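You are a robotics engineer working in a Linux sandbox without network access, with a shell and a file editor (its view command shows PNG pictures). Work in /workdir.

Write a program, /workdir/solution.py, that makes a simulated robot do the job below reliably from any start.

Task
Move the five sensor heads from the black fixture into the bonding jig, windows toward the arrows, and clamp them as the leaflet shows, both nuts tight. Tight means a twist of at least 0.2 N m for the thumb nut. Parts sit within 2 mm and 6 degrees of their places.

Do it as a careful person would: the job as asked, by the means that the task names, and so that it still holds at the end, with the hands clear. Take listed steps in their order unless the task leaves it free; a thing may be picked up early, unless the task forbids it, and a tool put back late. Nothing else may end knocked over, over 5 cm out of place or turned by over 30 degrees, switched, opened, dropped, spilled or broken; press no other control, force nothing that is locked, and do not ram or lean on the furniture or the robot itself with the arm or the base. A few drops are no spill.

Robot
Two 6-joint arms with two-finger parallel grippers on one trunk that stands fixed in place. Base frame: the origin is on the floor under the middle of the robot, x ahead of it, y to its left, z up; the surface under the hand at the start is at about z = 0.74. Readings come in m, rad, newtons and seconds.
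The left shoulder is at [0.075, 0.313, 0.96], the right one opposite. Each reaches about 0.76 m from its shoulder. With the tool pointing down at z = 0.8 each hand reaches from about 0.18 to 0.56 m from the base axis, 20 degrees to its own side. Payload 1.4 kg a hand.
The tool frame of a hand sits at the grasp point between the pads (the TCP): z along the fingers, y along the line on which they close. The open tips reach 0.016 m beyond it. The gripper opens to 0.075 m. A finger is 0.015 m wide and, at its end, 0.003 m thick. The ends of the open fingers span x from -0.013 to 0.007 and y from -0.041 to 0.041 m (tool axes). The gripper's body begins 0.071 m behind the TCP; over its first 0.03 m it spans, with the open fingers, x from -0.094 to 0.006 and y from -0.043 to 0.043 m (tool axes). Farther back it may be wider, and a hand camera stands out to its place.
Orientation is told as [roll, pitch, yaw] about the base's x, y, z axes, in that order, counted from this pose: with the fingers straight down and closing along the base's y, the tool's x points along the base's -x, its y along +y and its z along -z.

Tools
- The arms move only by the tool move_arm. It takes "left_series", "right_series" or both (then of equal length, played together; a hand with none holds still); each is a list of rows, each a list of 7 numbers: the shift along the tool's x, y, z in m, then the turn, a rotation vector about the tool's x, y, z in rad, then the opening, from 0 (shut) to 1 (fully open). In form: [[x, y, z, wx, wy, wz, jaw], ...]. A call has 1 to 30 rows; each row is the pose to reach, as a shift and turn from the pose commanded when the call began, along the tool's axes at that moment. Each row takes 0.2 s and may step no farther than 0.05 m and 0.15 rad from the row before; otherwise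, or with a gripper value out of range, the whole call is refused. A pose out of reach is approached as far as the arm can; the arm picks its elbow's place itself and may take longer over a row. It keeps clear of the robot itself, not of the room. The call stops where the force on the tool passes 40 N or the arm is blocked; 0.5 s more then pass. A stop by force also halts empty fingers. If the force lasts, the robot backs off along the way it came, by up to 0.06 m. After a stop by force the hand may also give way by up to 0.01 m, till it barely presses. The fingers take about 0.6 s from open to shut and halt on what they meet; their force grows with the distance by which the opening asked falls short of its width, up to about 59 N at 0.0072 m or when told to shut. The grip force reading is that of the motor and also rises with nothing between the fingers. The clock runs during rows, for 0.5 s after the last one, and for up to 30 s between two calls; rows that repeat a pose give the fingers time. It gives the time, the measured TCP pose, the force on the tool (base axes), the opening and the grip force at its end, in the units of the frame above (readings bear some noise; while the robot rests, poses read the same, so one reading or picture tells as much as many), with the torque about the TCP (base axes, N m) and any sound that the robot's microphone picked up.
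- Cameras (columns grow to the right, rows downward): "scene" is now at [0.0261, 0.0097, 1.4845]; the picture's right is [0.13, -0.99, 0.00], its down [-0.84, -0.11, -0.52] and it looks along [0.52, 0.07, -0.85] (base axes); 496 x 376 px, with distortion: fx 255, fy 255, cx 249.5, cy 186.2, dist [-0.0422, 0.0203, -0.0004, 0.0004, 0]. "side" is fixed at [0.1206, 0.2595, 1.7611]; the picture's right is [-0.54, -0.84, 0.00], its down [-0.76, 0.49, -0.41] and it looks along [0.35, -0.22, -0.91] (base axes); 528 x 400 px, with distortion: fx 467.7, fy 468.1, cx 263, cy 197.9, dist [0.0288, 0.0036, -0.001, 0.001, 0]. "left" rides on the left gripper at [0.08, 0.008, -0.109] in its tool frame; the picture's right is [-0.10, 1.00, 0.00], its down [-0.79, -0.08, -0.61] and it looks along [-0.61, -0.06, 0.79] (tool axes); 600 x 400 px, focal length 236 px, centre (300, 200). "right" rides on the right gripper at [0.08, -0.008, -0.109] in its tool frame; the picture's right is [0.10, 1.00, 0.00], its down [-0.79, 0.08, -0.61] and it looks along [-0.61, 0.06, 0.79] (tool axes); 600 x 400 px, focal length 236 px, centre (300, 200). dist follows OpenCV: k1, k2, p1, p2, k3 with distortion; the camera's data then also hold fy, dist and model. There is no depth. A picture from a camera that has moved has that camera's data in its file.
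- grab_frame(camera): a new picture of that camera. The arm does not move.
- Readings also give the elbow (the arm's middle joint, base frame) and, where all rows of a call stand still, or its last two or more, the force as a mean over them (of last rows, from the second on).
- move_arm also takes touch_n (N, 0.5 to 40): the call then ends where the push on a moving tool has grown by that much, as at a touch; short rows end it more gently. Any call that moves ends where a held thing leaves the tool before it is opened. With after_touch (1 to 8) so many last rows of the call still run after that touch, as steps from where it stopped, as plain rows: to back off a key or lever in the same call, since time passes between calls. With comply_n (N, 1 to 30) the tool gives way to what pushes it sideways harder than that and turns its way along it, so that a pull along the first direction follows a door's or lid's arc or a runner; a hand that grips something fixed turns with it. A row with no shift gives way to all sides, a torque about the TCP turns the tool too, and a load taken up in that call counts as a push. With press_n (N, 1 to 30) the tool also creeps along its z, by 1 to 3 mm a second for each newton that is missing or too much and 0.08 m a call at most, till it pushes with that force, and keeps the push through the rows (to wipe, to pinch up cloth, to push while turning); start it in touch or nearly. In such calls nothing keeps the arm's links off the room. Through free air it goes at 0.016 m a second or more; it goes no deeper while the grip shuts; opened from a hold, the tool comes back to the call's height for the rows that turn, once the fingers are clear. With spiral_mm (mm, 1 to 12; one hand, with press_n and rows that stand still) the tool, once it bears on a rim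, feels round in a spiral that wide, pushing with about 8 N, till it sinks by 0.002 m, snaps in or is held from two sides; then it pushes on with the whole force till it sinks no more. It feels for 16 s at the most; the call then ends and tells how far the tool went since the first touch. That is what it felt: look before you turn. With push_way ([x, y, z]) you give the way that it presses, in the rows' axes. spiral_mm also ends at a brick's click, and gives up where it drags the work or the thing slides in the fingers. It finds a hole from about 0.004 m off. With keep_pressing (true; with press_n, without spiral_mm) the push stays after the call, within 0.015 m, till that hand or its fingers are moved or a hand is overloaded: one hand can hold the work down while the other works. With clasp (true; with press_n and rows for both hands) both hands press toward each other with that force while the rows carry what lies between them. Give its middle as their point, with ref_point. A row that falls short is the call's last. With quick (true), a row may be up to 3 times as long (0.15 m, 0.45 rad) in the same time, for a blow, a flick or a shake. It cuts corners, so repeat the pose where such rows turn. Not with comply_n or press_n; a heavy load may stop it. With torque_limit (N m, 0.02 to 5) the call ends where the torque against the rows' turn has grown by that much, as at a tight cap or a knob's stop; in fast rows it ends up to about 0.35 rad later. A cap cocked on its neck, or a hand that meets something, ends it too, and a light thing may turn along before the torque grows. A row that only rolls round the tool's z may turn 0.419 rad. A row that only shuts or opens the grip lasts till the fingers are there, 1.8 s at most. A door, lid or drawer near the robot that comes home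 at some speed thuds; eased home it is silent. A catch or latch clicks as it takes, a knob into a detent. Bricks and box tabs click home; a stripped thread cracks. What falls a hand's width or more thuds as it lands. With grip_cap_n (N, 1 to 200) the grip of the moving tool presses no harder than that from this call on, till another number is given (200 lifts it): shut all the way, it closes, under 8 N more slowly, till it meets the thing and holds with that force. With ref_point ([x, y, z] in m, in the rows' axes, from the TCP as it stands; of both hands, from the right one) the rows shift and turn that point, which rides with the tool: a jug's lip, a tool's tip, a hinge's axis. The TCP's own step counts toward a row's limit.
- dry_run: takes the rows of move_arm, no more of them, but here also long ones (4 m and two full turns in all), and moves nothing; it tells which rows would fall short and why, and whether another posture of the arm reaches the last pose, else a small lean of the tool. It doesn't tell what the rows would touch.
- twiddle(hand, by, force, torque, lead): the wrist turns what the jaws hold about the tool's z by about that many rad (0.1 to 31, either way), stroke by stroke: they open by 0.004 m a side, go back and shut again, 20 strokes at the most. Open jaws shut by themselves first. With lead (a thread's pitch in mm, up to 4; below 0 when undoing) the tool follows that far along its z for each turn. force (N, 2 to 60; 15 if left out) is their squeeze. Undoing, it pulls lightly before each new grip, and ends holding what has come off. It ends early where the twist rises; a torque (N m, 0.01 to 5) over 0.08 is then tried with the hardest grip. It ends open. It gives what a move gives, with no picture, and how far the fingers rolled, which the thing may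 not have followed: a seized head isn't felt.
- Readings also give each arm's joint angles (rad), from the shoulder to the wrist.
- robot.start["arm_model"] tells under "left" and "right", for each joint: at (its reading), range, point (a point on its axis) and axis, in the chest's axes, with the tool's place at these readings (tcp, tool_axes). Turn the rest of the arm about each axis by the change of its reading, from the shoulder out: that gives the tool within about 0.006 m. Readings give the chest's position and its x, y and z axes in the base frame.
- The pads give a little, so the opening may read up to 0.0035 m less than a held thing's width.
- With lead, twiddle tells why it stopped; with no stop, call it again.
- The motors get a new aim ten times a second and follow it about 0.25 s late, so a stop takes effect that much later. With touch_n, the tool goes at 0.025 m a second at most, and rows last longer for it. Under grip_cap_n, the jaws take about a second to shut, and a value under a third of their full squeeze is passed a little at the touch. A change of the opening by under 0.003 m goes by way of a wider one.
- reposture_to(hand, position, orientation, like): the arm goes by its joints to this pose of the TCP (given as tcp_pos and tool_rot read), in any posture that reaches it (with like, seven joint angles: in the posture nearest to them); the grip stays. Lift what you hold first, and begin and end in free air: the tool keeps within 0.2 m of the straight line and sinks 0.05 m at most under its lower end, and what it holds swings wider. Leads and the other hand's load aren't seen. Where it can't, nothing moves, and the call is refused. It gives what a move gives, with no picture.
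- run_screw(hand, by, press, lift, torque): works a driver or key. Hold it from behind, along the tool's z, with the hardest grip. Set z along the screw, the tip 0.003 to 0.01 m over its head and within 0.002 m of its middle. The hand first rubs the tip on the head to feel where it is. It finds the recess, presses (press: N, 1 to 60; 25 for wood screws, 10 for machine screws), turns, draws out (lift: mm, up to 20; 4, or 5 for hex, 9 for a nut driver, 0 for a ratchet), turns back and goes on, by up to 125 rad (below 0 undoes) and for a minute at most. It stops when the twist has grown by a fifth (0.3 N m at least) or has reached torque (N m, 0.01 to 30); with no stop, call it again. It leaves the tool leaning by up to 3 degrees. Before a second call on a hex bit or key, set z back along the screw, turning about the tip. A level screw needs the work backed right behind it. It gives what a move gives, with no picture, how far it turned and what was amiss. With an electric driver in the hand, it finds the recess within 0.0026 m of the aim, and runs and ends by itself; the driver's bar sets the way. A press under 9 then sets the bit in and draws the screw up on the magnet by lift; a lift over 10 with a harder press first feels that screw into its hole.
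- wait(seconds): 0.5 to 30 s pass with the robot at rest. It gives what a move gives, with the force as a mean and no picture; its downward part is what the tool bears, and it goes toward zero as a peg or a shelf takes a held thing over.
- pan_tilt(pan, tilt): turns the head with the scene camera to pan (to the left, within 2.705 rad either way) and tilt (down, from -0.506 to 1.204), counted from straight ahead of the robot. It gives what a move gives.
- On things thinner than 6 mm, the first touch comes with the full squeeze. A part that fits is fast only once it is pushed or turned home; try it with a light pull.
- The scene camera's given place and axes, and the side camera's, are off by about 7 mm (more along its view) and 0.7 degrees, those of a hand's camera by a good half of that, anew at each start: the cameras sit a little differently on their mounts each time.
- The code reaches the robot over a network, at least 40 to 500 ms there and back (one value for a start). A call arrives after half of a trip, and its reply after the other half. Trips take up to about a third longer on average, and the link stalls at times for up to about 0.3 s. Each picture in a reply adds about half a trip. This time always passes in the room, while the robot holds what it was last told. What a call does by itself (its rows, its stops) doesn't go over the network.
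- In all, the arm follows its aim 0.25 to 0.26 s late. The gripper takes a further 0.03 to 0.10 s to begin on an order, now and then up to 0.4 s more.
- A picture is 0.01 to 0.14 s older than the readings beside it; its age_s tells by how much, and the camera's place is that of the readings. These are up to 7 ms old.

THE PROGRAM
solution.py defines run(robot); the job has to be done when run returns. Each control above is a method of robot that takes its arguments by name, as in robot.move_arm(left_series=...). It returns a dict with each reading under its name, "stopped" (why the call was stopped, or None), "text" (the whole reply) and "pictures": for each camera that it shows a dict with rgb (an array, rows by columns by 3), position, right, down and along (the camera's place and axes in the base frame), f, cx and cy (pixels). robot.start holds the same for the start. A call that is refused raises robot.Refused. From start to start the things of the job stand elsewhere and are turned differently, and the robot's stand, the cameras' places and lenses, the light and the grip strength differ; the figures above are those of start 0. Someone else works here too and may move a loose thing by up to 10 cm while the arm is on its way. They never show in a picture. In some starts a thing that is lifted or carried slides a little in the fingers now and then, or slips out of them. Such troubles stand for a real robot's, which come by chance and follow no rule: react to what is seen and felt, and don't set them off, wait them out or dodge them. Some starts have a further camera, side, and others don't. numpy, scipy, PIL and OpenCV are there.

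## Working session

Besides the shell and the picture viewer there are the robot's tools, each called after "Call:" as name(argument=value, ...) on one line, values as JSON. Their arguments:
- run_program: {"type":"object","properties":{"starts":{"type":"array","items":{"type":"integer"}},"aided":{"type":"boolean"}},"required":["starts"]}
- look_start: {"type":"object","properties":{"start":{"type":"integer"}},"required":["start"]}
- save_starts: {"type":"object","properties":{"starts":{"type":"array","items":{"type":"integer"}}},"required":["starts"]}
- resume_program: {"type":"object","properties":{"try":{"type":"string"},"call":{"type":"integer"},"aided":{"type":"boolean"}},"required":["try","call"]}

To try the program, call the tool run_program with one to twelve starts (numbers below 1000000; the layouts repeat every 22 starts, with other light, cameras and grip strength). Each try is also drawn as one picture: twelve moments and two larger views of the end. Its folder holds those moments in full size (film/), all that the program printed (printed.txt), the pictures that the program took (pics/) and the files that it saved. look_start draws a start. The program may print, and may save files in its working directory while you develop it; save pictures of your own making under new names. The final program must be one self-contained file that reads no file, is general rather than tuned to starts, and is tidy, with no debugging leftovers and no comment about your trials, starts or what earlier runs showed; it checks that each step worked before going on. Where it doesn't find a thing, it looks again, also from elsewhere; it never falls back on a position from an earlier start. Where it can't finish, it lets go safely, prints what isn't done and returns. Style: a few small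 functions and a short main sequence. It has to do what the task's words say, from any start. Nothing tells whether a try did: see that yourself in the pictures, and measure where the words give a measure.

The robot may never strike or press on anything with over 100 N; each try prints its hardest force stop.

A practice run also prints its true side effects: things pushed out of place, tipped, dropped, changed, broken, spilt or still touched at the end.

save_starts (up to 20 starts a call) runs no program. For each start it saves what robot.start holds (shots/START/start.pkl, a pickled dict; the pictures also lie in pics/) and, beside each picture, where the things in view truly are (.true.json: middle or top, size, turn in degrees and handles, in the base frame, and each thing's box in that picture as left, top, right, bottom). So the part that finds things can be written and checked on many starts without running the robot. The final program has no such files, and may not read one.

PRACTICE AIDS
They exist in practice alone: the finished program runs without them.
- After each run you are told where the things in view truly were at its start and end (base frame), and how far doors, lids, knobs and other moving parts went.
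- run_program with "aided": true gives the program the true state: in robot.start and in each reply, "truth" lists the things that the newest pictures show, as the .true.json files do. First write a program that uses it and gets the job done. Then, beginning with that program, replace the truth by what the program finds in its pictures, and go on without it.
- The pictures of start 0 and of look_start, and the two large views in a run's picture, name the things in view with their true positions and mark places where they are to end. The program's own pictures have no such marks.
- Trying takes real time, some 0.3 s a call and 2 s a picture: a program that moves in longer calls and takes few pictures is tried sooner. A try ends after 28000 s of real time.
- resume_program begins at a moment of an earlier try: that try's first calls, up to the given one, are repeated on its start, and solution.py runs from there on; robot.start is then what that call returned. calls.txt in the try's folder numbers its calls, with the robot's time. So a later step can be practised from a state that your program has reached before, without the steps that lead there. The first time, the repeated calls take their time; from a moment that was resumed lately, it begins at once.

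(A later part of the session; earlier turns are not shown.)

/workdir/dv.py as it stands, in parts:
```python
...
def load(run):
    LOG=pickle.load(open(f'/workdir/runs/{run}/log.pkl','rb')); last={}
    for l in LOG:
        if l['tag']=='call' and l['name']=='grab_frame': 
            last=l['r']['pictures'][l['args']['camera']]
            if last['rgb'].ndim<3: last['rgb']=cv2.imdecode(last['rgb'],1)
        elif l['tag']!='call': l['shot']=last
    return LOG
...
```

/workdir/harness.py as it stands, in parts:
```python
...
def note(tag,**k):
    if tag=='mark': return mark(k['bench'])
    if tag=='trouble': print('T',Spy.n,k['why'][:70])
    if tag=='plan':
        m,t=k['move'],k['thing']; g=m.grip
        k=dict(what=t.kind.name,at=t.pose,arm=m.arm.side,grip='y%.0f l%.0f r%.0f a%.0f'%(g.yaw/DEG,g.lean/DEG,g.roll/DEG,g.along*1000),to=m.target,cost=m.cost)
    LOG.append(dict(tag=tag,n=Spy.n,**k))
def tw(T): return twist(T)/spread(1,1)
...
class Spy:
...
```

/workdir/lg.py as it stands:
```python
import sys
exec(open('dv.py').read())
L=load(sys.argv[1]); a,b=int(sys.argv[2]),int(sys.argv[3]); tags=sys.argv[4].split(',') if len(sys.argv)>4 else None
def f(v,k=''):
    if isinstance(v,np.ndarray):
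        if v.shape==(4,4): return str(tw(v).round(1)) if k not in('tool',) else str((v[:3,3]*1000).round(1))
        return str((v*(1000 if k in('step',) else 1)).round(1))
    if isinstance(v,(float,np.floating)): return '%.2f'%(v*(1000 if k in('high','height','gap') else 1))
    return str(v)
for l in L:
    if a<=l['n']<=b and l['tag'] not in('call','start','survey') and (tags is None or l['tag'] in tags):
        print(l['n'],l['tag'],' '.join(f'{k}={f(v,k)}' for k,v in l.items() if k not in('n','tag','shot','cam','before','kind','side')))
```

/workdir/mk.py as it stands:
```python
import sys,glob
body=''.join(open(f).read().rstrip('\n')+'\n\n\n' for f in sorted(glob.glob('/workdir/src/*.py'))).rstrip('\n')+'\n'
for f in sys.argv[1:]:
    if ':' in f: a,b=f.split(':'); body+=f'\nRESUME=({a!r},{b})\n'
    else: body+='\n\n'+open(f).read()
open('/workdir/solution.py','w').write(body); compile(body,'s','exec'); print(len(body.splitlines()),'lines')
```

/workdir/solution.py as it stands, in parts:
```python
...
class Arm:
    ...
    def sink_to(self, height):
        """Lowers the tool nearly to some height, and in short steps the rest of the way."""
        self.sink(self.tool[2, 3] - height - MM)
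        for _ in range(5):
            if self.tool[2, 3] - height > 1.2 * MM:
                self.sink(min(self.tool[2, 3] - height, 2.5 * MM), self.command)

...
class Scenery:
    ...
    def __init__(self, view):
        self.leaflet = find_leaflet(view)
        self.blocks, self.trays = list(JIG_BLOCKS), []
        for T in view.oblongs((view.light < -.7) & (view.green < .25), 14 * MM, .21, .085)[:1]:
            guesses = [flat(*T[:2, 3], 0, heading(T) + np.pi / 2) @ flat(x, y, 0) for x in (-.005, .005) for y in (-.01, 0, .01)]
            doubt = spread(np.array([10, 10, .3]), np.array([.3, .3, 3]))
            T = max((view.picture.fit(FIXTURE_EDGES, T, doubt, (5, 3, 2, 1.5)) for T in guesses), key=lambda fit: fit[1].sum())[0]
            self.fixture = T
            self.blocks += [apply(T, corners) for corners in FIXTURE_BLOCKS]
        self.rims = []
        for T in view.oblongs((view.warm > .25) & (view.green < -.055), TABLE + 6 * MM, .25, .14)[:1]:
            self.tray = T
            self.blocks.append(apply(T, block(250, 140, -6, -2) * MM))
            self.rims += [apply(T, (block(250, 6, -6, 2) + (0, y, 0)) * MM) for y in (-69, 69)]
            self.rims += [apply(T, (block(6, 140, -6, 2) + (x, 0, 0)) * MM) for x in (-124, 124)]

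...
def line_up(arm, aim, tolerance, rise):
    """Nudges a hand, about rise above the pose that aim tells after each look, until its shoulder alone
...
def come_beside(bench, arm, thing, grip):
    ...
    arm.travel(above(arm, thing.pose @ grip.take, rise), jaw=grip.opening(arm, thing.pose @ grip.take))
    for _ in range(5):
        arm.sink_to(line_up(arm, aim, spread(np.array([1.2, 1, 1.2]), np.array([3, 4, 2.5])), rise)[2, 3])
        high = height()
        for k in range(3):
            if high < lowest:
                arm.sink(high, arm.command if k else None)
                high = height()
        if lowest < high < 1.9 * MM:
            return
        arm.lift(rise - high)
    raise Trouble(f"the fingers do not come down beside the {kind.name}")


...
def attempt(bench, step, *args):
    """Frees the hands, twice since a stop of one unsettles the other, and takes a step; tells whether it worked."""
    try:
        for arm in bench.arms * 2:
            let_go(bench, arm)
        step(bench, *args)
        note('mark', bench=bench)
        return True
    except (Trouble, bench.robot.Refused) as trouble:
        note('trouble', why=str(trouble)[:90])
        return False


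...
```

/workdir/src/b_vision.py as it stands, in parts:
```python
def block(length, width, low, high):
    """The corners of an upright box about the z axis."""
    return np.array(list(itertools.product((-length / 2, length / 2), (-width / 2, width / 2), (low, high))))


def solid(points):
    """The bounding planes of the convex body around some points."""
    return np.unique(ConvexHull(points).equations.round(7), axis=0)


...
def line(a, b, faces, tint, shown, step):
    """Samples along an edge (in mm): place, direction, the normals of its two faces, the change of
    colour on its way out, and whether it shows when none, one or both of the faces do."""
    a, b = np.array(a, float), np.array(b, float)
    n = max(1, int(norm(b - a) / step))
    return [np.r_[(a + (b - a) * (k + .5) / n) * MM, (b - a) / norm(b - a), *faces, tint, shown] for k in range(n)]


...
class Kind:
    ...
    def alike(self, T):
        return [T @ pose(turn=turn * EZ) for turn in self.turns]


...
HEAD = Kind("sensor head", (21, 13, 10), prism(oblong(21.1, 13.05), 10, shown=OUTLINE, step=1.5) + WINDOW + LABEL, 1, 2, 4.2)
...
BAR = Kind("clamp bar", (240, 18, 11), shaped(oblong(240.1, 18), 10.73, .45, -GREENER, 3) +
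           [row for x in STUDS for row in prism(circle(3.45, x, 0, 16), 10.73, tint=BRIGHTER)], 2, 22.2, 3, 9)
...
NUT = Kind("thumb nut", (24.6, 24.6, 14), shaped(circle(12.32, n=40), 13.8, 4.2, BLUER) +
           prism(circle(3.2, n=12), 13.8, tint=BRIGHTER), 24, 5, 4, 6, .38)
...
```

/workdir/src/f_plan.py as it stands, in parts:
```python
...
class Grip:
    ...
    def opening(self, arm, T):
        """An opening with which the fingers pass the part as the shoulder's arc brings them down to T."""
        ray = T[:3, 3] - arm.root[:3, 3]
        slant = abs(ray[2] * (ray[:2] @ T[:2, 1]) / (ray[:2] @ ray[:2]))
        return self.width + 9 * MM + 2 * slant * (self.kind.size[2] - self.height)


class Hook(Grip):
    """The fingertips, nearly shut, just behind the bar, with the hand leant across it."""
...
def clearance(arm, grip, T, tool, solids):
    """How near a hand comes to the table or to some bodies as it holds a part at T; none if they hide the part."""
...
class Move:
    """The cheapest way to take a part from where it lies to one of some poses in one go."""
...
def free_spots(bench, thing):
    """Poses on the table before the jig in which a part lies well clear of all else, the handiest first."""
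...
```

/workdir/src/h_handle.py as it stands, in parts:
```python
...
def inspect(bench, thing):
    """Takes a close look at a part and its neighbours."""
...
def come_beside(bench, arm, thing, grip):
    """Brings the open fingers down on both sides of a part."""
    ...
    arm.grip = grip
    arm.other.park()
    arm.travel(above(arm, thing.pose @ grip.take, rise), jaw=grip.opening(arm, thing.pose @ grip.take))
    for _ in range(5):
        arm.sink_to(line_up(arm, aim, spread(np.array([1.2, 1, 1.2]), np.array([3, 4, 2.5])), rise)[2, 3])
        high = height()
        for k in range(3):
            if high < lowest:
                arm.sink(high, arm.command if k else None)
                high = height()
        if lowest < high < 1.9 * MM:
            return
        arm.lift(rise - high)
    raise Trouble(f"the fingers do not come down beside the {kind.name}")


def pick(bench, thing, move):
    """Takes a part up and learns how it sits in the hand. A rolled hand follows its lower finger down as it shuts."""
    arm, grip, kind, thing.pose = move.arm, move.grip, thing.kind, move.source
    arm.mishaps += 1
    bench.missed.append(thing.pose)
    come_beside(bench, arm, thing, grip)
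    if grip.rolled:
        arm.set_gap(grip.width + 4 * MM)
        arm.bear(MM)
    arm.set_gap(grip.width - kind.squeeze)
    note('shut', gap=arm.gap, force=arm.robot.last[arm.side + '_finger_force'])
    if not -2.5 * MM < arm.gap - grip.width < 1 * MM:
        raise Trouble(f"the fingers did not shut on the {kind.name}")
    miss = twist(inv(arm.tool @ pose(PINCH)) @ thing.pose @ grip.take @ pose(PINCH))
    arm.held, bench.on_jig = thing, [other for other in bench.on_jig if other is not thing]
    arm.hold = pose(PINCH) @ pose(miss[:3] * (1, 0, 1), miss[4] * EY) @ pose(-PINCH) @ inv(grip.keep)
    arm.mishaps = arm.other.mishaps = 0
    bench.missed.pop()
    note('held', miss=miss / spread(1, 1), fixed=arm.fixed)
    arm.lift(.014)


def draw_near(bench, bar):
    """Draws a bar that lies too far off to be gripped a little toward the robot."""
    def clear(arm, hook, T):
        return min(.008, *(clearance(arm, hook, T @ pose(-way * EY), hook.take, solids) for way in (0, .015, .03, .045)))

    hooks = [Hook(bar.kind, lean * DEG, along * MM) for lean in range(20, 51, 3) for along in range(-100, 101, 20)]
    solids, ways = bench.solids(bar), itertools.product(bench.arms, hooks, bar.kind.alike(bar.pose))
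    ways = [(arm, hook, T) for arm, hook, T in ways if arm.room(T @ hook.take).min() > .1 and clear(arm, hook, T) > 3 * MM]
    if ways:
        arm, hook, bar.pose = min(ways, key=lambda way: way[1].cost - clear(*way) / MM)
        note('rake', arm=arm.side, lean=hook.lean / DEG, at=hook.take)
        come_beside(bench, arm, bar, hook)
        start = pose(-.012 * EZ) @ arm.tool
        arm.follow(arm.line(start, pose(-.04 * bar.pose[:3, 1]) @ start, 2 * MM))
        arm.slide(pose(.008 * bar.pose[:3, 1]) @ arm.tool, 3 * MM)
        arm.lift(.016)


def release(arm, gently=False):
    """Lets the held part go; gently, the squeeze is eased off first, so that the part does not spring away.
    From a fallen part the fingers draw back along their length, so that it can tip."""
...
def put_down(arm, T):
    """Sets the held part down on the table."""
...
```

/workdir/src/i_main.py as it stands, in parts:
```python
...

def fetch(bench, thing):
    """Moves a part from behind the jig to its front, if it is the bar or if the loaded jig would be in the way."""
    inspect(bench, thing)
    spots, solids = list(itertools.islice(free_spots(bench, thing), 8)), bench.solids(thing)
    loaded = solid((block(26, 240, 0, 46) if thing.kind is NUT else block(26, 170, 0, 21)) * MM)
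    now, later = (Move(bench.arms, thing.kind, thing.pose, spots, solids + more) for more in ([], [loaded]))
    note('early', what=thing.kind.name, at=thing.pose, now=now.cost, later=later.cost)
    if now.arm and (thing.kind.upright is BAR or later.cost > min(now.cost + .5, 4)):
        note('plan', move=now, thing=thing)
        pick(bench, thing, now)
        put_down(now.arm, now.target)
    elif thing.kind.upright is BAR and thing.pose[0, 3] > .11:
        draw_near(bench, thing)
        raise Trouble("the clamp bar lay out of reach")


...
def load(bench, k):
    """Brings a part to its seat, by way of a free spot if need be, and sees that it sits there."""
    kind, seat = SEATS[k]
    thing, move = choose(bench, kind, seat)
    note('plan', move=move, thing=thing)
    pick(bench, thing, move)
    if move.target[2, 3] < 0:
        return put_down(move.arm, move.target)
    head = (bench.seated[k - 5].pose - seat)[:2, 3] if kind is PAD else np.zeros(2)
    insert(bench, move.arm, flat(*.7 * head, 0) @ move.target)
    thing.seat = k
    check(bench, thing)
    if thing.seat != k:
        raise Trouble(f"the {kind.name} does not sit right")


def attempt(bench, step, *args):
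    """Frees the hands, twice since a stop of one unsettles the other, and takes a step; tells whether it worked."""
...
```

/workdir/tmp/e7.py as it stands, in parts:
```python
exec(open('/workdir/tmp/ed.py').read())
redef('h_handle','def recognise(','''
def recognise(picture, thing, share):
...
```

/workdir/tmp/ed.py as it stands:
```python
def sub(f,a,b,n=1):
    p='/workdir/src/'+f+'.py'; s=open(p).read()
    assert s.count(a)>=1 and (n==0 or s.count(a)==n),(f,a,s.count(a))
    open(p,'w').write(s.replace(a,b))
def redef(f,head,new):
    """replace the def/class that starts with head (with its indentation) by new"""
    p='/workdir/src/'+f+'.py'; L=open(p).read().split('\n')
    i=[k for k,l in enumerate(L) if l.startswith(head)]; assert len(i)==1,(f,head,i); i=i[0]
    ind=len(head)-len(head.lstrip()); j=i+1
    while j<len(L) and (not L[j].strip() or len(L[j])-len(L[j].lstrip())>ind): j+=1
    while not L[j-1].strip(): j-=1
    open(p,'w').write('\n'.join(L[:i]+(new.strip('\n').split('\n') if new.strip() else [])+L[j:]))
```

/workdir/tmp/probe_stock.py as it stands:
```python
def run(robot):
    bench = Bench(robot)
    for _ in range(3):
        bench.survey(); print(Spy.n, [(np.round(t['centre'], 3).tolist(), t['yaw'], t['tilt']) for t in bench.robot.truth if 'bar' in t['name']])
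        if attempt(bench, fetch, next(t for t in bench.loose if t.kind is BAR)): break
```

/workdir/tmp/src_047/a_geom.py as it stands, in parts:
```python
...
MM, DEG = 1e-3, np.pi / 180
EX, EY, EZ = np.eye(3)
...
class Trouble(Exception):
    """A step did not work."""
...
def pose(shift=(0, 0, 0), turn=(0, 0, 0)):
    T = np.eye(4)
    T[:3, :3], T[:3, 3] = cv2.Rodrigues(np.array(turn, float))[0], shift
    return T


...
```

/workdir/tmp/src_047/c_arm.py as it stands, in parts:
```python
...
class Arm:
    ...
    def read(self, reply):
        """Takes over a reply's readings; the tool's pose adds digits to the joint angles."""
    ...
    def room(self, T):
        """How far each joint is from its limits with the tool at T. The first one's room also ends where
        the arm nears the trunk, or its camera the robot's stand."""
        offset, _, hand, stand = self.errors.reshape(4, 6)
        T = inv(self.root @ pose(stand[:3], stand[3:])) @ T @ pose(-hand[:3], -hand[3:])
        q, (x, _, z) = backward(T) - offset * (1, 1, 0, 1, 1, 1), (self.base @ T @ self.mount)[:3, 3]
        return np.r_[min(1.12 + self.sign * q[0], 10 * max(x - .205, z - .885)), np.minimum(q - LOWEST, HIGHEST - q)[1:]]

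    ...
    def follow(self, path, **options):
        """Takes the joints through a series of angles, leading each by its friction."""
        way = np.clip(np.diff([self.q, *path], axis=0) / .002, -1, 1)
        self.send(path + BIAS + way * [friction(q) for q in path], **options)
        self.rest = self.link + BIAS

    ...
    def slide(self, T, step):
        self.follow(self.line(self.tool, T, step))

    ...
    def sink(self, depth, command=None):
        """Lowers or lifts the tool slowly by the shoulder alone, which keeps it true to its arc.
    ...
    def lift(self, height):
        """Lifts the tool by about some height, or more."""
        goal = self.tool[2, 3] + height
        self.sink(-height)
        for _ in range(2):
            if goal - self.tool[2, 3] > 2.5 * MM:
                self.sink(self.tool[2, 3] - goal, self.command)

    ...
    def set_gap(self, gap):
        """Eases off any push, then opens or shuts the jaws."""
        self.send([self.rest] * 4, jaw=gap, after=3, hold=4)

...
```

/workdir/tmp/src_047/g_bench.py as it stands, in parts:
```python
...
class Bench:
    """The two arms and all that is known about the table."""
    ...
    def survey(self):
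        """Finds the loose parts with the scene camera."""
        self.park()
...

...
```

```bash
cd /workdir && cat > tmp/probe_nut.py <<'EOF'
def odd(bench): return [(t['name'][-5:], np.round(t['centre'], 3).tolist(), t.get('tilt')) for t in bench.robot.truth if 'nut' in t['name']]
def run(robot):
    bench = Bench(robot)
    for _ in range(6):
        attempt(bench, load, next(k for k in (11, 12) if k not in bench.seated))
        bench.survey(); print(Spy.n, odd(bench))
        if all(k in bench.seated for k in (11, 12)): break
EOF
python3 mk.py 047_start115:601 tmp/probe_nut.py harness.py
```

```text
1673 lines
```

Call:
resume_program(try="047_start115", call=601, aided=true)

```text
start 115: the program ran to its end; ended at 2093 s after 541 calls; force stops 0; side effects: none; picture: runs/053_start115/film.png
truly, at the start (base frame, m): sensor head middle [0.52, 0.413, 0.779], turned -90.0 degrees; pressure pad middle [0.59, -0.431, 0.745], turned 108.0 degrees; sensor head middle [0.52, 0.374, 0.779], turned -90.0 degrees; pressure pad middle [0.404, 0.148, 0.745], turned 165.0 degrees; sensor head middle [0.52, 0.335, 0.779], turned -90.0 degrees; pressure pad middle [0.276, -0.274, 0.745], turned -132.0 degrees; sensor head middle [0.52, 0.296, 0.779], turned -90.0 degrees; pressure pad middle [0.385, -0.034, 0.745], turned -1.0 degrees; sensor head middle [0.52, 0.257, 0.779], turned -90.0 degrees; pressure pad middle [0.357, -0.348, 0.745], turned 132.0 degrees; clamp bar middle [0.623, 0.184, 0.745], turned -64.0 degrees; thumb nut middle [0.636, -0.109, 0.747], turned 93.0 degrees; thumb nut middle [0.564, -0.213, 0.751], turned -51.0 degrees; kitting tray middle [0.505, -0.255, 0.744], turned -90.0 degrees
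truly, at the end (base frame, m): sensor head middle [0.5, 0.122, 0.761], turned 0.0 degrees; pressure pad middle [0.5, 0.122, 0.767], turned 179.0 degrees; sensor head middle [0.5, 0.086, 0.761], turned 0.0 degrees; pressure pad middle [0.5, 0.014, 0.767], turned -180.0 degrees; sensor head middle [0.5, 0.05, 0.761], turned 0.0 degrees; pressure pad middle [0.5, 0.05, 0.767], turned 180.0 degrees; sensor head middle [0.5, 0.014, 0.761], turned 0.0 degrees; pressure pad middle [0.5, -0.021, 0.767], turned 0.0 degrees; sensor head middle [0.5, -0.022, 0.761], turned 0.0 degrees; pressure pad middle [0.5, 0.086, 0.767], turned 180.0 degrees; clamp bar middle [0.499, 0.049, 0.779], turned -90.0 degrees; thumb nut middle [0.636, -0.109, 0.747], turned 93.0 degrees; thumb nut middle [0.5, -0.058, 0.797], turned 116.0 degrees
T 656 the thumb nut is not to be seen between the fingers
659 [('b nut', [0.636, -0.109, 0.747], 0), ('b nut', [0.193, -0.551, 0.946], 129)]
T 796 the thumb nut does not go into its seat
799 [('b nut', [0.636, -0.109, 0.747], 0), ('b nut', [0.192, -0.55, 0.95], 128)]
T 952 the thumb nut does not go into its seat
955 [('b nut', [0.636, -0.109, 0.747], 0), ('b nut', [0.192, -0.549, 0.949], 127)]
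T 1099 the thumb nut does not go into its seat
1102 [('b nut', [0.636, -0.109, 0.747], 0), ('b nut', [0.191, -0.549, 0.95], 128)]
T 1103 the right arm stopped: stopped in row 19 (right hand): the held thing 
1108 [('b nut', [0.636, -0.109, 0.747], 0), ('b nut', [0.328, -0.281, 0.747], 0)]
1142 [('b nut', [0.636, -0.109, 0.747], 0), ('b nut', [0.5, -0.058, 0.797], 0)]
```

```bash
cd /workdir && python3 lg.py 053_start115 601 720 plan,trouble,skip,lie,locate,shut,held,inhand,depth 2>&1 | cut -c1-230 | head -70; cat tmp/cr.py | head -30
```

```text
607 locate T=[-127.9    3.1  -12.     0.    -0.  -171.4] share=0.81
607 lie share=0.76 T=[-130.1    4.7  -12.4   -0.     0.   -36.9] swap=False best=0.55 top=[1. 0. 0.]
607 lie share=0.99 T=[-124.9    0.8  -11.9    0.    -0.  -154.7] swap=False best=0.76 top=[ 0.  0. -1.]
607 plan what=thumb nut at=[-124.9    0.8  -12.    -0.    -0.  -154.7] arm=right grip=y0 l50 r0 a0 to=[-121.5 -128.5    0.3   34.7   83.7  -35.5] cost=5.38
612 locate T=[-125.6    0.2  -12.    -0.    -0.    70. ] share=0.80
615 locate T=[-125.7    3.3  -10.4   -0.    -0.    70. ] share=0.75
618 locate T=[-125.3    1.3  -12.     0.    -0.    66.6] share=0.73
620 locate T=[-125.5    5.8  -11.5   -0.     0.    71.2] share=0.69
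620 depth high=0.43 miss=[-1.6  0.9  2.6  0.5  0.4 -0.5]
621 shut gap=23.40 force=26.40
621 held miss=[-0.9  1.6  2.9  0.3  0.4 -0.4] fixed=False
626 inhand T=[-111.  -123.6   11.1   34.7   81.5  -33.4] share=0.79 moved=[-0.   0.5  0.6 -0.1  0.9  0. ]
629 inhand T=[-112.9 -122.4   13.2   35.1   82.5  -34. ] share=0.79 moved=[-0.   0.5  0.6 -0.   0.9  0. ]
632 inhand T=[-113.1 -122.3   14.1   35.1   82.6  -34. ] share=0.79 moved=[-0.   0.5  0.6 -0.1  0.9  0. ]
634 inhand T=[-122.  -124.9   -2.5   34.    84.6  -35.3] share=0.77 moved=[-0.   0.2  0.6 -0.2  0.9  0. ]
637 inhand T=[-117.  -125.2   15.2   34.5   83.9  -34.6] share=0.51 moved=[ 0.  -0.1  0.4 -0.1  0.3  0. ]
640 inhand T=[-114.4 -121.4   15.7   35.9   84.   -33.5] share=0.51 moved=[-0.1 -0.2 -0.4 -0.2  0.7  0. ]
642 inhand T=[-117.6 -123.1    7.8   35.1   84.4  -34.4] share=0.60 moved=[ 0.1 -0.1  0.5 -0.1 -0.1 -0. ]
644 inhand T=[-114.8 -121.6   13.5   35.8   84.4  -33.7] share=0.53 moved=[-0.2 -0.  -0.8 -0.1  0.7  0. ]
647 inhand T=[-117.8 -127.5    8.7   33.5   83.5  -33.5] share=0.53 moved=[-0.1 -0.  -0.8 -0.1  0.5  0. ]
649 inhand T=[-117.4 -127.1    9.1   33.8   83.7  -33.4] share=0.53 moved=[-0.2 -0.1 -0.9 -0.1  0.7  0. ]
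652 inhand T=[-117.1 -127.1    9.    33.7   83.5  -33.3] share=0.58 moved=[-0.1 -0.  -0.8 -0.1  0.6  0. ]
654 inhand T=[-119.8 -128.     4.1   34.    84.7  -33.5] share=0.56 moved=[-0.1 -0.7 -0.9 -0.2  1.   0. ]
656 inhand T=[-117.9 -126.9    7.7   34.3   84.3  -33.5] share=0.49 moved=[-0.2 -0.  -0.9 -0.1  0.8  0. ]
656 trouble why=the thumb nut is not to be seen between the fingers
671 locate T=[-136.2  -39.7  -12.     0.    -0.  -173.4] share=0.90
671 lie share=0.66 T=[-138.2  -37.7  -12.4   -0.    -0.   -49.5] swap=False best=0.55 top=[1. 0. 0.]
671 lie share=1.00 T=[-133.5  -42.3  -12.     0.    -0.  -176.2] swap=False best=0.66 top=[ 0.  0. -1.]
671 plan what=thumb nut at=[-133.5  -42.3  -12.    -0.    -0.  -176.2] arm=right grip=y0 l50 r0 a0 to=[-121.5 -128.5    0.3   34.7   83.7  -35.5] cost=5.37
676 locate T=[-133.7  -39.7  -10.8   -0.    -0.    46.3] share=0.65
679 locate T=[-131.2  -37.   -11.4   -0.    -0.    47. ] share=0.59
682 locate T=[-130.8  -36.8  -11.8    0.     0.    47.1] share=0.60
684 locate T=[-131.6  -37.2  -11.2    0.     0.    42. ] share=0.69
684 depth high=-2.04 miss=[-2.2  0.5 -0.6  0.4  1.8 -0.4]
685 shut gap=23.40 force=26.60
685 held miss=[-1.2  0.7 -0.7  0.2  1.9 -0.4] fixed=False
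689 inhand T=[-108.7 -123.6   12.4   34.7   80.4  -33.3] share=0.89 moved=[ 0.   0.3  0.6 -0.2  0.3  0. ]
692 inhand T=[-111.9 -121.6   16.6   35.3   81.9  -34. ] share=0.89 moved=[ 0.   0.4  0.6 -0.2  0.3  0. ]
694 inhand T=[-121.3 -124.2   -1.    34.2   84.   -35.5] share=0.89 moved=[ 0.   0.4  0.6 -0.1  0.3  0. ]
696 inhand T=[-117.9 -123.9   12.9   34.7   83.6  -34.8] share=0.70 moved=[-0.   0.  -0.2 -0.   0.3  0. ]
699 inhand T=[-115.2 -122.4   12.3   35.4   83.1  -34.3] share=0.72 moved=[-0.1  0.  -0.2 -0.   0.4  0. ]
701 inhand T=[-118.4 -123.4    6.    35.    83.9  -34.8] share=0.74 moved=[-0.1  0.1 -0.2 -0.   0.4  0. ]
704 inhand T=[-114.6 -122.3   13.1   35.5   83.2  -34.1] share=0.70 moved=[-0.  -0.  -0.  -0.   0.1  0. ]
706 inhand T=[-115.6 -126.6   10.3   33.9   82.3  -33.4] share=0.70 moved=[-0.  0. -0. -0.  0. -0.]
708 inhand T=[-119.2 -127.6    4.4   33.9   83.4  -34.2] share=0.59 moved=[ 0.  -0.  -0.  -0.1 -0.1 -0. ]
710 inhand T=[-117.5 -127.1    6.9   34.2   83.3  -33.9] share=0.70 moved=[-0.   0.  -0.  -0.   0.1 -0. ]
712 inhand T=[-118.2 -127.5    6.8   34.    83.4  -34. ] share=0.69 moved=[-0.  -0.  -0.  -0.1  0.  -0. ]
714 inhand T=[-119.9 -128.1    4.    33.8   83.7  -34.1] share=0.59 moved=[ 0.  -0.  -0.  -0.1 -0.1 -0. ]
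717 inhand T=[-115.4 -126.8   12.2   34.4   82.7  -33.5] share=0.69 moved=[-0.  -0.  -0.  -0.1  0.  -0. ]
720 inhand T=[-115.  -126.5   12.7   34.6   82.7  -33.4] share=0.69 moved=[-0. -0. -0. -0.  0. -0.]
import sys
exec(open('dv.py').read())
L=load(sys.argv[1]); ims=[]
for n in [int(x) for x in sys.argv[2].split(',')]:
    l=[l for l in L if l['n']==n and l['tag'] in('inhand','locate')][0]
    p=Picture(l['shot'],l['cam']); c=p.project(apply(l['T'],[[0,0,.005]]))[0][0]
    ims.append(label(crop(p.rgb,c,90,70,4,.8),str(n)))
mont(ims,'tmp/a.png',4)
```

```bash
cd /workdir && python3 - <<'EOF'
exec(open('/workdir/tmp/ed.py').read())
sub('i_main',"    if move.target[2, 3] < 0:\n","    if thing.kind is not kind or move.target[2, 3] < 0:\n")
EOF
sed -i 's/for _ in range(6):/for _ in range(4):/; s/if all(k in bench.seated for k in (11, 12)): break/if 11 in bench.seated: break/' tmp/probe_nut.py
python3 mk.py 047_start115:601 tmp/probe_nut.py harness.py
```

```text
1673 lines
```

Call:
resume_program(try="047_start115", call=601, aided=true)

```text
start 115: the program ran to its end; ended at 1406 s after 91 calls; force stops 0; side effects: none; picture: runs/054_start115/film.png
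truly, at the start (base frame, m): sensor head middle [0.52, 0.413, 0.779], turned -90.0 degrees; pressure pad middle [0.59, -0.431, 0.745], turned 108.0 degrees; sensor head middle [0.52, 0.374, 0.779], turned -90.0 degrees; pressure pad middle [0.404, 0.148, 0.745], turned 165.0 degrees; sensor head middle [0.52, 0.335, 0.779], turned -90.0 degrees; pressure pad middle [0.276, -0.274, 0.745], turned -132.0 degrees; sensor head middle [0.52, 0.296, 0.779], turned -90.0 degrees; pressure pad middle [0.385, -0.034, 0.745], turned -1.0 degrees; sensor head middle [0.52, 0.257, 0.779], turned -90.0 degrees; pressure pad middle [0.357, -0.348, 0.745], turned 132.0 degrees; clamp bar middle [0.623, 0.184, 0.745], turned -64.0 degrees; thumb nut middle [0.636, -0.109, 0.747], turned 93.0 degrees; thumb nut middle [0.564, -0.213, 0.751], turned -51.0 degrees; kitting tray middle [0.505, -0.255, 0.744], turned -90.0 degrees
truly, at the end (base frame, m): sensor head middle [0.5, 0.122, 0.761], turned 0.0 degrees; pressure pad middle [0.5, 0.122, 0.767], turned 179.0 degrees; pressure pad middle [0.5, 0.014, 0.767], turned -180.0 degrees; pressure pad middle [0.5, 0.05, 0.767], turned 180.0 degrees; pressure pad middle [0.5, -0.021, 0.767], turned 0.0 degrees; pressure pad middle [0.5, 0.086, 0.767], turned 180.0 degrees; clamp bar middle [0.499, 0.049, 0.779], turned -90.0 degrees; thumb nut middle [0.636, -0.109, 0.747], turned 93.0 degrees; thumb nut middle [0.5, -0.058, 0.797], turned 117.0 degrees
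631 [('b nut', [0.636, -0.109, 0.747], 0), ('b nut', [0.388, -0.085, 0.753], 90)]
654 [('b nut', [0.636, -0.109, 0.747], 0), ('b nut', [0.386, -0.043, 0.747], 0)]
692 [('b nut', [0.636, -0.109, 0.747], 0), ('b nut', [0.5, -0.058, 0.797], 0)]
```

```bash
cd /workdir && for a in "047_start121 183 198" "047_start121 312 327" "047_start121 360 374" "047_start128 218 232" "047_start128 260 273" "047_start109 158 172"; do echo == $a; python3 lg.py $a plan,trouble,line,shut,held,depth,locate 2>&1 | cut -c1-190; done
```

```text
== 047_start121 183 198
185 locate T=[ 20.  285.8  22.2  -0.    0.  -90.5] share=0.88
185 locate T=[ 20.  325.   22.2   0.    0.  -90.3] share=0.88
185 plan what=sensor head at=[ 20.  285.8  22.2  -0.   -0.  -90.5] arm=left grip=y0 l20 r0 a0 to=[0.  0.  3.8 0.  0.  0. ] cost=0.40
188 locate T=[ 21.  285.2  22.2  -0.   -0.  -90. ] share=1.00
188 line off=2.70 step=[ 0.   0.   0.  10.2  7.8  5.4] height=13.55
191 locate T=[ 21.  285.3  22.2  -0.   -0.  -90.1] share=1.00
191 line off=1.91 step=[0.  0.  0.  5.3 9.3 3.1] height=14.75
194 locate T=[ 21.1 285.5  22.2  -0.   -0.  -89.8] share=1.00
194 line off=0.34 step=[ 0.  -0.   0.  -1.2 -1.1 -6.8] height=14.67
196 locate T=[ 20.1 284.   22.2  -0.   -0.  -90.2] share=0.99
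196 depth high=-0.45 miss=[-0.8  0.  -0.2 -0.3 -0.5  0.2]
197 shut gap=19.50 force=55.70
197 trouble why=the fingers did not shut on the sensor head
== 047_start121 312 327
314 locate T=[ 20.5 365.   22.1  -0.    0.  -89.5] share=0.88
314 plan what=sensor head at=[ 24.  367.1  22.2   0.    0.  -89.5] arm=left grip=y0 l15 r0 a0 to=[ 0.  72.   3.8  0.   0.   0. ] cost=0.65
317 locate T=[ 19.3 365.3  22.4  -0.   -0.  -90.1] share=0.98
317 line off=3.87 step=[ 0.   0.   0.  17.4  6.9 17.8] height=14.85
320 locate T=[ 19.7 363.3  22.4  -0.   -0.  -89.9] share=1.00
320 line off=1.01 step=[ 0.  -0.   0.  -3.9  2.9 -4.3] height=15.55
323 locate T=[ 18.5 363.9  22.3  -0.   -0.  -89.7] share=0.99
323 depth high=-2.43 miss=[-0.5  1.2 -2.4 -1.5  0.3 -0.1]
325 locate T=[ 19.5 360.9  22.5  -0.   -0.  -90.7] share=0.97
325 depth high=-0.37 miss=[-1.6  0.9  0.  -1.   0.2  0.6]
326 shut gap=19.50 force=56.30
326 trouble why=the fingers did not shut on the sensor head
== 047_start121 360 374
360 locate T=[ 20.2 365.5  22.2   0.    0.  -89.8] share=0.84
360 plan what=sensor head at=[ 24.  367.1  22.2   0.    0.  -89.8] arm=left grip=y0 l15 r0 a0 to=[ 0.  72.   3.8  0.   0.   0. ] cost=1.17
363 locate T=[ 19.8 364.4  22.5  -0.   -0.  -89.4] share=0.94
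363 line off=3.74 step=[ 0.   0.   0.  15.6  4.   7.3] height=13.18
366 locate T=[ 19.2 363.9  22.3  -0.   -0.  -89.9] share=1.00
366 line off=1.07 step=[ 0.   0.   0.   4.   5.1 11. ] height=14.20
370 locate T=[ 18.8 363.8  22.5  -0.   -0.  -89.1] share=0.94
370 depth high=-2.98 miss=[-1.3 -0.4 -2.7 -0.9 -0.1 -0.2]
372 locate T=[ 19.4 361.1  22.7  -0.   -0.  -90.1] share=1.00
372 depth high=-1.32 miss=[-2.5 -0.6 -0.7 -0.6 -0.2  0.6]
373 shut gap=19.50 force=56.00
373 trouble why=the fingers did not shut on the sensor head
== 047_start128 218 232
219 locate T=[ 19.4 325.8  22.2  -0.   -0.  -89.7] share=0.96
219 line off=1.79 step=[  0.    0.    0.   -4.4  11.4 -18.1] height=13.54
222 locate T=[ 19.5 324.7  22.2  -0.   -0.  -90.3] share=0.98
222 line off=1.28 step=[ 0.   0.   0.   5.9  4.3 10.3] height=13.84
225 locate T=[ 19.1 324.9  22.2  -0.   -0.  -90. ] share=0.99
225 line off=1.21 step=[ 0.   0.   0.  -5.3  4.2 -7.8] height=14.48
228 locate T=[ 19.8 323.8  22.3  -0.   -0.  -89. ] share=0.83
228 depth high=-1.78 miss=[-0.2  1.2 -1.8 -0.7 -0.2 -1.2]
230 locate T=[ 20.  323.   22.2  -0.   -0.  -89.3] share=0.90
230 depth high=-0.82 miss=[-1.   0.9 -0.5 -0.6 -0.4 -1. ]
231 shut gap=19.30 force=53.30
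231 trouble why=the fingers did not shut on the sensor head
== 047_start128 260 273
261 locate T=[ 19.8 325.6  22.2  -0.   -0.  -92. ] share=0.97
261 line off=3.36 step=[ 0.   0.   0.  18.5 12.8 54.6] height=16.58
264 locate T=[ 20.2 324.6  22.2  -0.   -0.  -89.7] share=0.95
264 line off=1.63 step=[  0.    0.    0.   -5.5   7.9 -46.6] height=17.54
267 locate T=[ 19.4 325.6  22.2  -0.   -0.  -89.7] share=0.96
267 line off=0.56 step=[ 0.  -0.   0.  -1.5 -0.6  1.7] height=17.93
269 locate T=[ 19.7 323.8  22.2  -0.   -0.  -90.4] share=0.78
269 depth high=-1.89 miss=[-0.2  0.2 -1.9 -0.6  0.1  0.8]
271 locate T=[ 19.2 323.   22.3  -0.   -0.  -89.5] share=0.97
271 depth high=-1.02 miss=[-0.9 -0.1 -0.7 -0.7 -0.1 -0.1]
272 shut gap=19.30 force=52.90
272 trouble why=the fingers did not shut on the sensor head
== 047_start109 158 172
162 locate T=[ 19.7 285.2  22.2  -0.    0.  -90.7] share=0.91
162 locate T=[ 19.8 324.2  22.2  -0.    0.  -89.7] share=0.94
162 plan what=sensor head at=[ 19.7 285.2  22.2  -0.   -0.  -90.7] arm=left grip=y0 l20 r0 a0 to=[0.  0.  3.8 0.  0.  0. ] cost=0.41
165 locate T=[ 20.8 286.2  22.2  -0.   -0.  -89.3] share=0.97
165 line off=0.61 step=[  0.    0.    0.   -3.    3.5 -14.7] height=13.55
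168 locate T=[ 20.1 285.4  22.3  -0.   -0.  -89.7] share=0.99
168 depth high=-1.85 miss=[-1.8  0.9 -1.3 -0.5 -0.9 -0.2]
170 locate T=[ 20.7 284.5  22.3  -0.   -0.  -90.2] share=0.97
170 depth high=-1.05 miss=[-2.3  0.7 -0.3 -0.2 -1.1  0.1]
171 shut gap=19.50 force=49.60
171 trouble why=the fingers did not shut on the sensor head
```

```bash
cd /workdir && python3 - <<'EOF'
exec(open('/workdir/tmp/ed.py').read())
sub('h_handle',"                arm.sink(high, arm.command if k else None)\n","                arm.sink(high - .7 * MM * (kind is HEAD), arm.command if k else None)\n")
sub('h_handle','''def pick(bench, thing, move):''','''def shut(arm, grip):
    """Shuts the jaws on a part. Where they meet the rim of a head's pocket instead, they try a little higher."""
    for retry in range(3 if grip.kind is HEAD else 1):
        if retry:
            arm.set_gap(grip.opening(arm, arm.tool))
            arm.sink(-2 * MM)
        arm.set_gap(grip.width - grip.kind.squeeze)
        note('shut', gap=arm.gap, force=arm.robot.last[arm.side + '_finger_force'])
        if arm.gap - grip.width < 4 * MM:
            break
    if not -2.5 * MM < arm.gap - grip.width < MM:
        raise Trouble(f"the fingers did not shut on the {grip.kind.name}")


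def pick(bench, thing, move):''')
sub('h_handle','''    arm.set_gap(grip.width - kind.squeeze)
    note('shut', gap=arm.gap, force=arm.robot.last[arm.side + '_finger_force'])
    if not -2.5 * MM < arm.gap - grip.width < 1 * MM:
        raise Trouble(f"the fingers did not shut on the {kind.name}")
''','''    shut(arm, grip)
''')
sub('h_handle',"    arm, grip, kind, thing.pose = move.arm, move.grip, thing.kind, move.source\n","    arm, grip, thing.pose = move.arm, move.grip, move.source\n")
redef('h_handle','def draw_near(','''
def draw_near(bench, bar):
    """Draws a bar that lies too far off to be gripped a little toward the robot; tells whether a hand gets there."""
    def clear(arm, hook, T):
        return min(.008, *(clearance(arm, hook, T @ pose(-way * EY), hook.take, solids) for way in (0, .015, .03, .045)))

    hooks = [Hook(bar.kind, lean * DEG, along * MM) for lean in range(20, 51, 3) for along in range(-100, 101, 20)]
    solids, ways = bench.solids(bar), itertools.product(bench.arms, hooks, bar.kind.alike(bar.pose))
    ways = [(arm, hook, T) for arm, hook, T in ways if arm.room(T @ hook.take).min() > .1 and clear(arm, hook, T) > 3 * MM]
    if ways:
        arm, hook, bar.pose = min(ways, key=lambda way: way[1].cost - clear(*way) / MM)
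        note('rake', arm=arm.side, lean=hook.lean / DEG, at=hook.take)
        come_beside(bench, arm, bar, hook)
        start = pose(-.02 * EZ) @ arm.tool
        arm.follow(arm.line(start, pose(-.045 * bar.pose[:3, 1]) @ start, 2 * MM))
        note('rake', at=arm.tool, force=arm.robot.last[arm.side + '_force'])
        arm.slide(pose(.008 * bar.pose[:3, 1]) @ arm.tool, 3 * MM)
        arm.lift(.016)
    return bool(ways)
''')
redef('i_main','def fetch(','''
def fetch(bench, thing):
    """Moves a part from behind the jig to its front, if it is the bar or if the loaded jig would be in the way."""
    inspect(bench, thing)
    spots, solids = list(itertools.islice(free_spots(bench, thing), 8)), bench.solids(thing)
    loaded = solid((block(26, 240, 0, 46) if thing.kind is NUT else block(26, 170, 0, 21)) * MM)
    now, later = (Move(bench.arms, thing.kind, thing.pose, spots, solids + more) for more in ([], [loaded]))
    note('early', what=thing.kind.name, at=thing.pose, now=now.cost, later=later.cost)
    if thing.kind.upright is BAR and now.cost > 15 and thing.pose[0, 3] > .11 and draw_near(bench, thing):
        raise Trouble("the clamp bar lay out of reach")
    if now.arm and (thing.kind.upright is BAR or later.cost > min(now.cost + .5, 4)):
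        note('plan', move=now, thing=thing)
        pick(bench, thing, now)
        put_down(now.arm, now.target)
''')
EOF
sed -i 's/range(3)/range(5)/' tmp/probe_stock.py
python3 - <<'EOF'
import pickle,glob,re
import numpy as np
exec(open('/workdir/dv.py').read())
cs=[]
for d in sorted(glob.glob('/workdir/runs/03[678]_*')+glob.glob('/workdir/runs/047_*')):
    try: L=pickle.load(open(d+'/log.pkl','rb'))
    except Exception as e: continue
    cs+=[(round(l['now'],1),d[-12:]) for l in L if l['tag']=='early' and 'bar' in l['what']]
print(sorted(cs)[-14:])
EOF
python3 mk.py 047_start122:62 tmp/probe_stock.py harness.py
```

```text
[(np.float64(19.5), '/036_start52'), (np.float64(20.8), '/036_start52'), (30.0, '/036_start52'), (30.0, '047_start122'), (30.0, '047_start122'), (30.0, '047_start122'), (30.0, '047_start122'), (30.0, '047_start122'), (30.0, '047_start122'), (30.0, '047_start122'), (30.0, '047_start122'), (30.0, '047_start122'), (30.0, '047_start122'), (30.0, '047_start122')]
1683 lines
```

Call:
resume_program(try="047_start122", call=62, aided=true)

```text
start 122: the program ran to its end; ended at 480 s after 221 calls; force stops 0; side effects: none; picture: runs/055_start122/film.png
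truly, at the start (base frame, m): sensor head middle [0.52, 0.413, 0.779], turned -90.0 degrees; pressure pad middle [0.361, 0.028, 0.745], turned 15.0 degrees; sensor head middle [0.52, 0.374, 0.779], turned -90.0 degrees; pressure pad middle [0.582, -0.062, 0.745], turned -137.0 degrees; sensor head middle [0.52, 0.335, 0.779], turned -90.0 degrees; pressure pad middle [0.574, -0.346, 0.749], turned -150.0 degrees; sensor head middle [0.52, 0.296, 0.779], turned -90.0 degrees; pressure pad middle [0.673, -0.153, 0.745], turned -138.0 degrees; sensor head middle [0.52, 0.257, 0.779], turned -90.0 degrees; pressure pad middle [0.365, -0.083, 0.745], turned 21.0 degrees; clamp bar middle [0.631, 0.017, 0.745], turned -87.0 degrees; thumb nut middle [0.304, -0.155, 0.747], turned 136.0 degrees; thumb nut middle [0.463, -0.437, 0.747], turned -81.0 degrees; kitting tray middle [0.526, -0.264, 0.744], turned -90.0 degrees
truly, at the end (base frame, m): sensor head middle [0.52, 0.413, 0.779], turned -90.0 degrees; pressure pad middle [0.361, 0.028, 0.745], turned 15.0 degrees; sensor head middle [0.52, 0.374, 0.779], turned -90.0 degrees; pressure pad middle [0.582, -0.062, 0.745], turned -137.0 degrees; sensor head middle [0.52, 0.335, 0.779], turned -90.0 degrees; pressure pad middle [0.574, -0.346, 0.749], turned -150.0 degrees; sensor head middle [0.52, 0.296, 0.779], turned -90.0 degrees; pressure pad middle [0.341, -0.029, 0.745], turned -134.0 degrees; sensor head middle [0.52, 0.257, 0.779], turned -90.0 degrees; pressure pad middle [0.365, -0.083, 0.745], turned 21.0 degrees; clamp bar middle [0.66, 0.102, 0.745], turned -82.0 degrees; thumb nut middle [0.304, -0.155, 0.747], turned 136.0 degrees; thumb nut middle [0.463, -0.437, 0.747], turned -81.0 degrees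; leaflet middle [0.799, 0.117, 0.873], turned -94.0 degrees; kitting tray middle [0.526, -0.264, 0.744], turned -90.0 degrees
65 [([0.677, 0.103, 0.745], -91.0, 0)]
T 80 the clamp bar lay out of reach
83 [([0.668, 0.103, 0.745], -87.0, 0)]
T 98 the clamp bar lay out of reach
101 [([0.66, 0.103, 0.745], -82.0, 0)]
T 156 the fingers do not come down beside the clamp bar
159 [([0.66, 0.102, 0.745], -82.0, 0)]
T 217 the fingers do not come down beside the clamp bar
220 [([0.66, 0.102, 0.745], -82.0, 0)]
T 283 the fingers do not come down beside the clamp bar
```

```bash
cd /workdir && python3 lg.py 055_start122 62 160 plan,early,rake,trouble,line,depth 2>&1 | cut -c1-200 | head -70
```

```text
68 early what=clamp bar at=[176.8  53.5 -12.    0.    0.   89.2] now=30.00 later=30.00
68 rake arm=left lean=47.00 at=[-80.   12.1  19.  -99.5  99.5  43.3]
70 line off=4.88 step=[  0.    0.    0.  -20.2  17.4 -12.6] height=12.49
73 line off=0.55 step=[ 0.   0.   0.  -0.2 -1.4 -1.7] height=14.96
76 depth high=1.19 miss=[ 1.3 -0.1  0.4 -1.4  0.8  0.1]
78 rake at=[168.9 134.2  14.    1.1 127.4  -2.5] force=[9.4, -0.4, -1.8]
80 trouble why=the clamp bar lay out of reach
86 early what=clamp bar at=[167.1  52.3 -12.    0.    0.   93.3] now=30.00 later=30.00
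86 rake arm=left lean=41.00 at=[ -80.    11.7   19.7 -103.4  103.4   38.7]
88 line off=4.93 step=[  0.    0.    0.  -32.1 -14.  -13.4] height=13.77
91 line off=0.94 step=[ 0.   0.   0.  -2.9 -4.7 -2.5] height=17.84
94 depth high=1.20 miss=[ 0.5  0.4  1.2 -0.4  1.7 -0. ]
96 rake at=[157.  131.4  13.7  -4.5 132.5   0.5] force=[10.1, -1.5, -2.0]
98 trouble why=the clamp bar lay out of reach
104 early what=clamp bar at=[158.5  51.5 -12.    0.    0.   97.5] now=13.02 later=13.02
104 plan what=clamp bar at=[158.5  51.5 -12.    0.    0.   97.5] arm=left grip=y0 l35 r20 a-54 to=[-220.  -40.  -12.   -0.   -0.  -90.] cost=13.02
106 line off=5.37 step=[  0.    0.    0.  -29.6  12.4   4.4] height=16.68
109 line off=0.82 step=[ 0.  -0.   0.   2.5  1.8 -0.6] height=19.96
116 depth high=12.33 miss=[ 6.4 -8.5  7.5  2.3  0.3 -0.7]
118 line off=0.86 step=[ 0.  -0.   0.   2.1  1.9 -2. ] height=17.91
125 depth high=12.42 miss=[ 6.4 -8.7  7.5  2.3  0.6 -0.7]
127 line off=1.01 step=[ 0.  -0.   0.   3.5  2.  -0.4] height=17.56
130 line off=0.73 step=[ 0.   0.   0.  -3.7  0.4 -0.8] height=17.50
137 depth high=2.58 miss=[ 1.2 -0.7  2.2  1.2  0.6 -0.1]
139 line off=0.70 step=[ 0.   0.   0.  -2.3 -1.4  0.3] height=17.27
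146 depth high=2.17 miss=[ 1.4 -0.8  1.5  1.2  0.8 -0. ]
148 line off=0.67 step=[ 0.   0.   0.  -1.7 -1.7  0.5] height=19.94
155 depth high=2.52 miss=[ 1.3 -0.3  2.2  1.3  0.8 -0. ]
156 trouble why=the fingers do not come down beside the clamp bar
```

```bash
cd /workdir && python3 - <<'EOF'
exec(open('/workdir/tmp/ed.py').read())
sub('h_handle',"    for _ in range(5):\n        arm.sink_to(line_up(","    for highest in np.array([1.9, 2.3, 2.7, 3, 3]) * MM:\n        arm.sink_to(line_up(")
sub('h_handle',"        if lowest < high < 1.9 * MM:\n","        if lowest < high < highest:\n")
EOF
cat > fin.py <<'EOF'
"""Builds the tidy final solution.py from src (drops the logging lines)."""
import glob, re, ast
body = ''.join(open(f).read().rstrip('\n') + '\n\n\n' for f in sorted(glob.glob('/workdir/src/*.py'))).rstrip('\n') + '\n'
lines = [l for l in body.split('\n') if not re.match(r'\s*(if .*: )?note\(', l) and l.strip() not in ('self.fixture = T', 'self.tray = T')]
body = '\n'.join(lines)
body = body.replace("    except (Trouble, bench.robot.Refused) as trouble:\n        return False", "    except (Trouble, bench.robot.Refused) as trouble:\n        print(f\"Setback: {trouble}.\")\n        return False")
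assert 'note(' not in body and 'tw(' not in body and 'robot.last' not in body and 'truth' not in body
ast.parse(body)
open('/workdir/solution.py', 'w').write(body); print(len(lines), 'lines', max(map(len, lines)), 'wide')
EOF
python3 fin.py && grep -n "Setback" solution.py && python3 mk.py harness.py && cp solution.py tmp/solution_056.py && rm -rf tmp/src_056 && cp -r src tmp/src_056
```

```text
1596 lines 130 wide
1554:        print(f"Setback: {trouble}.")
1674 lines
```

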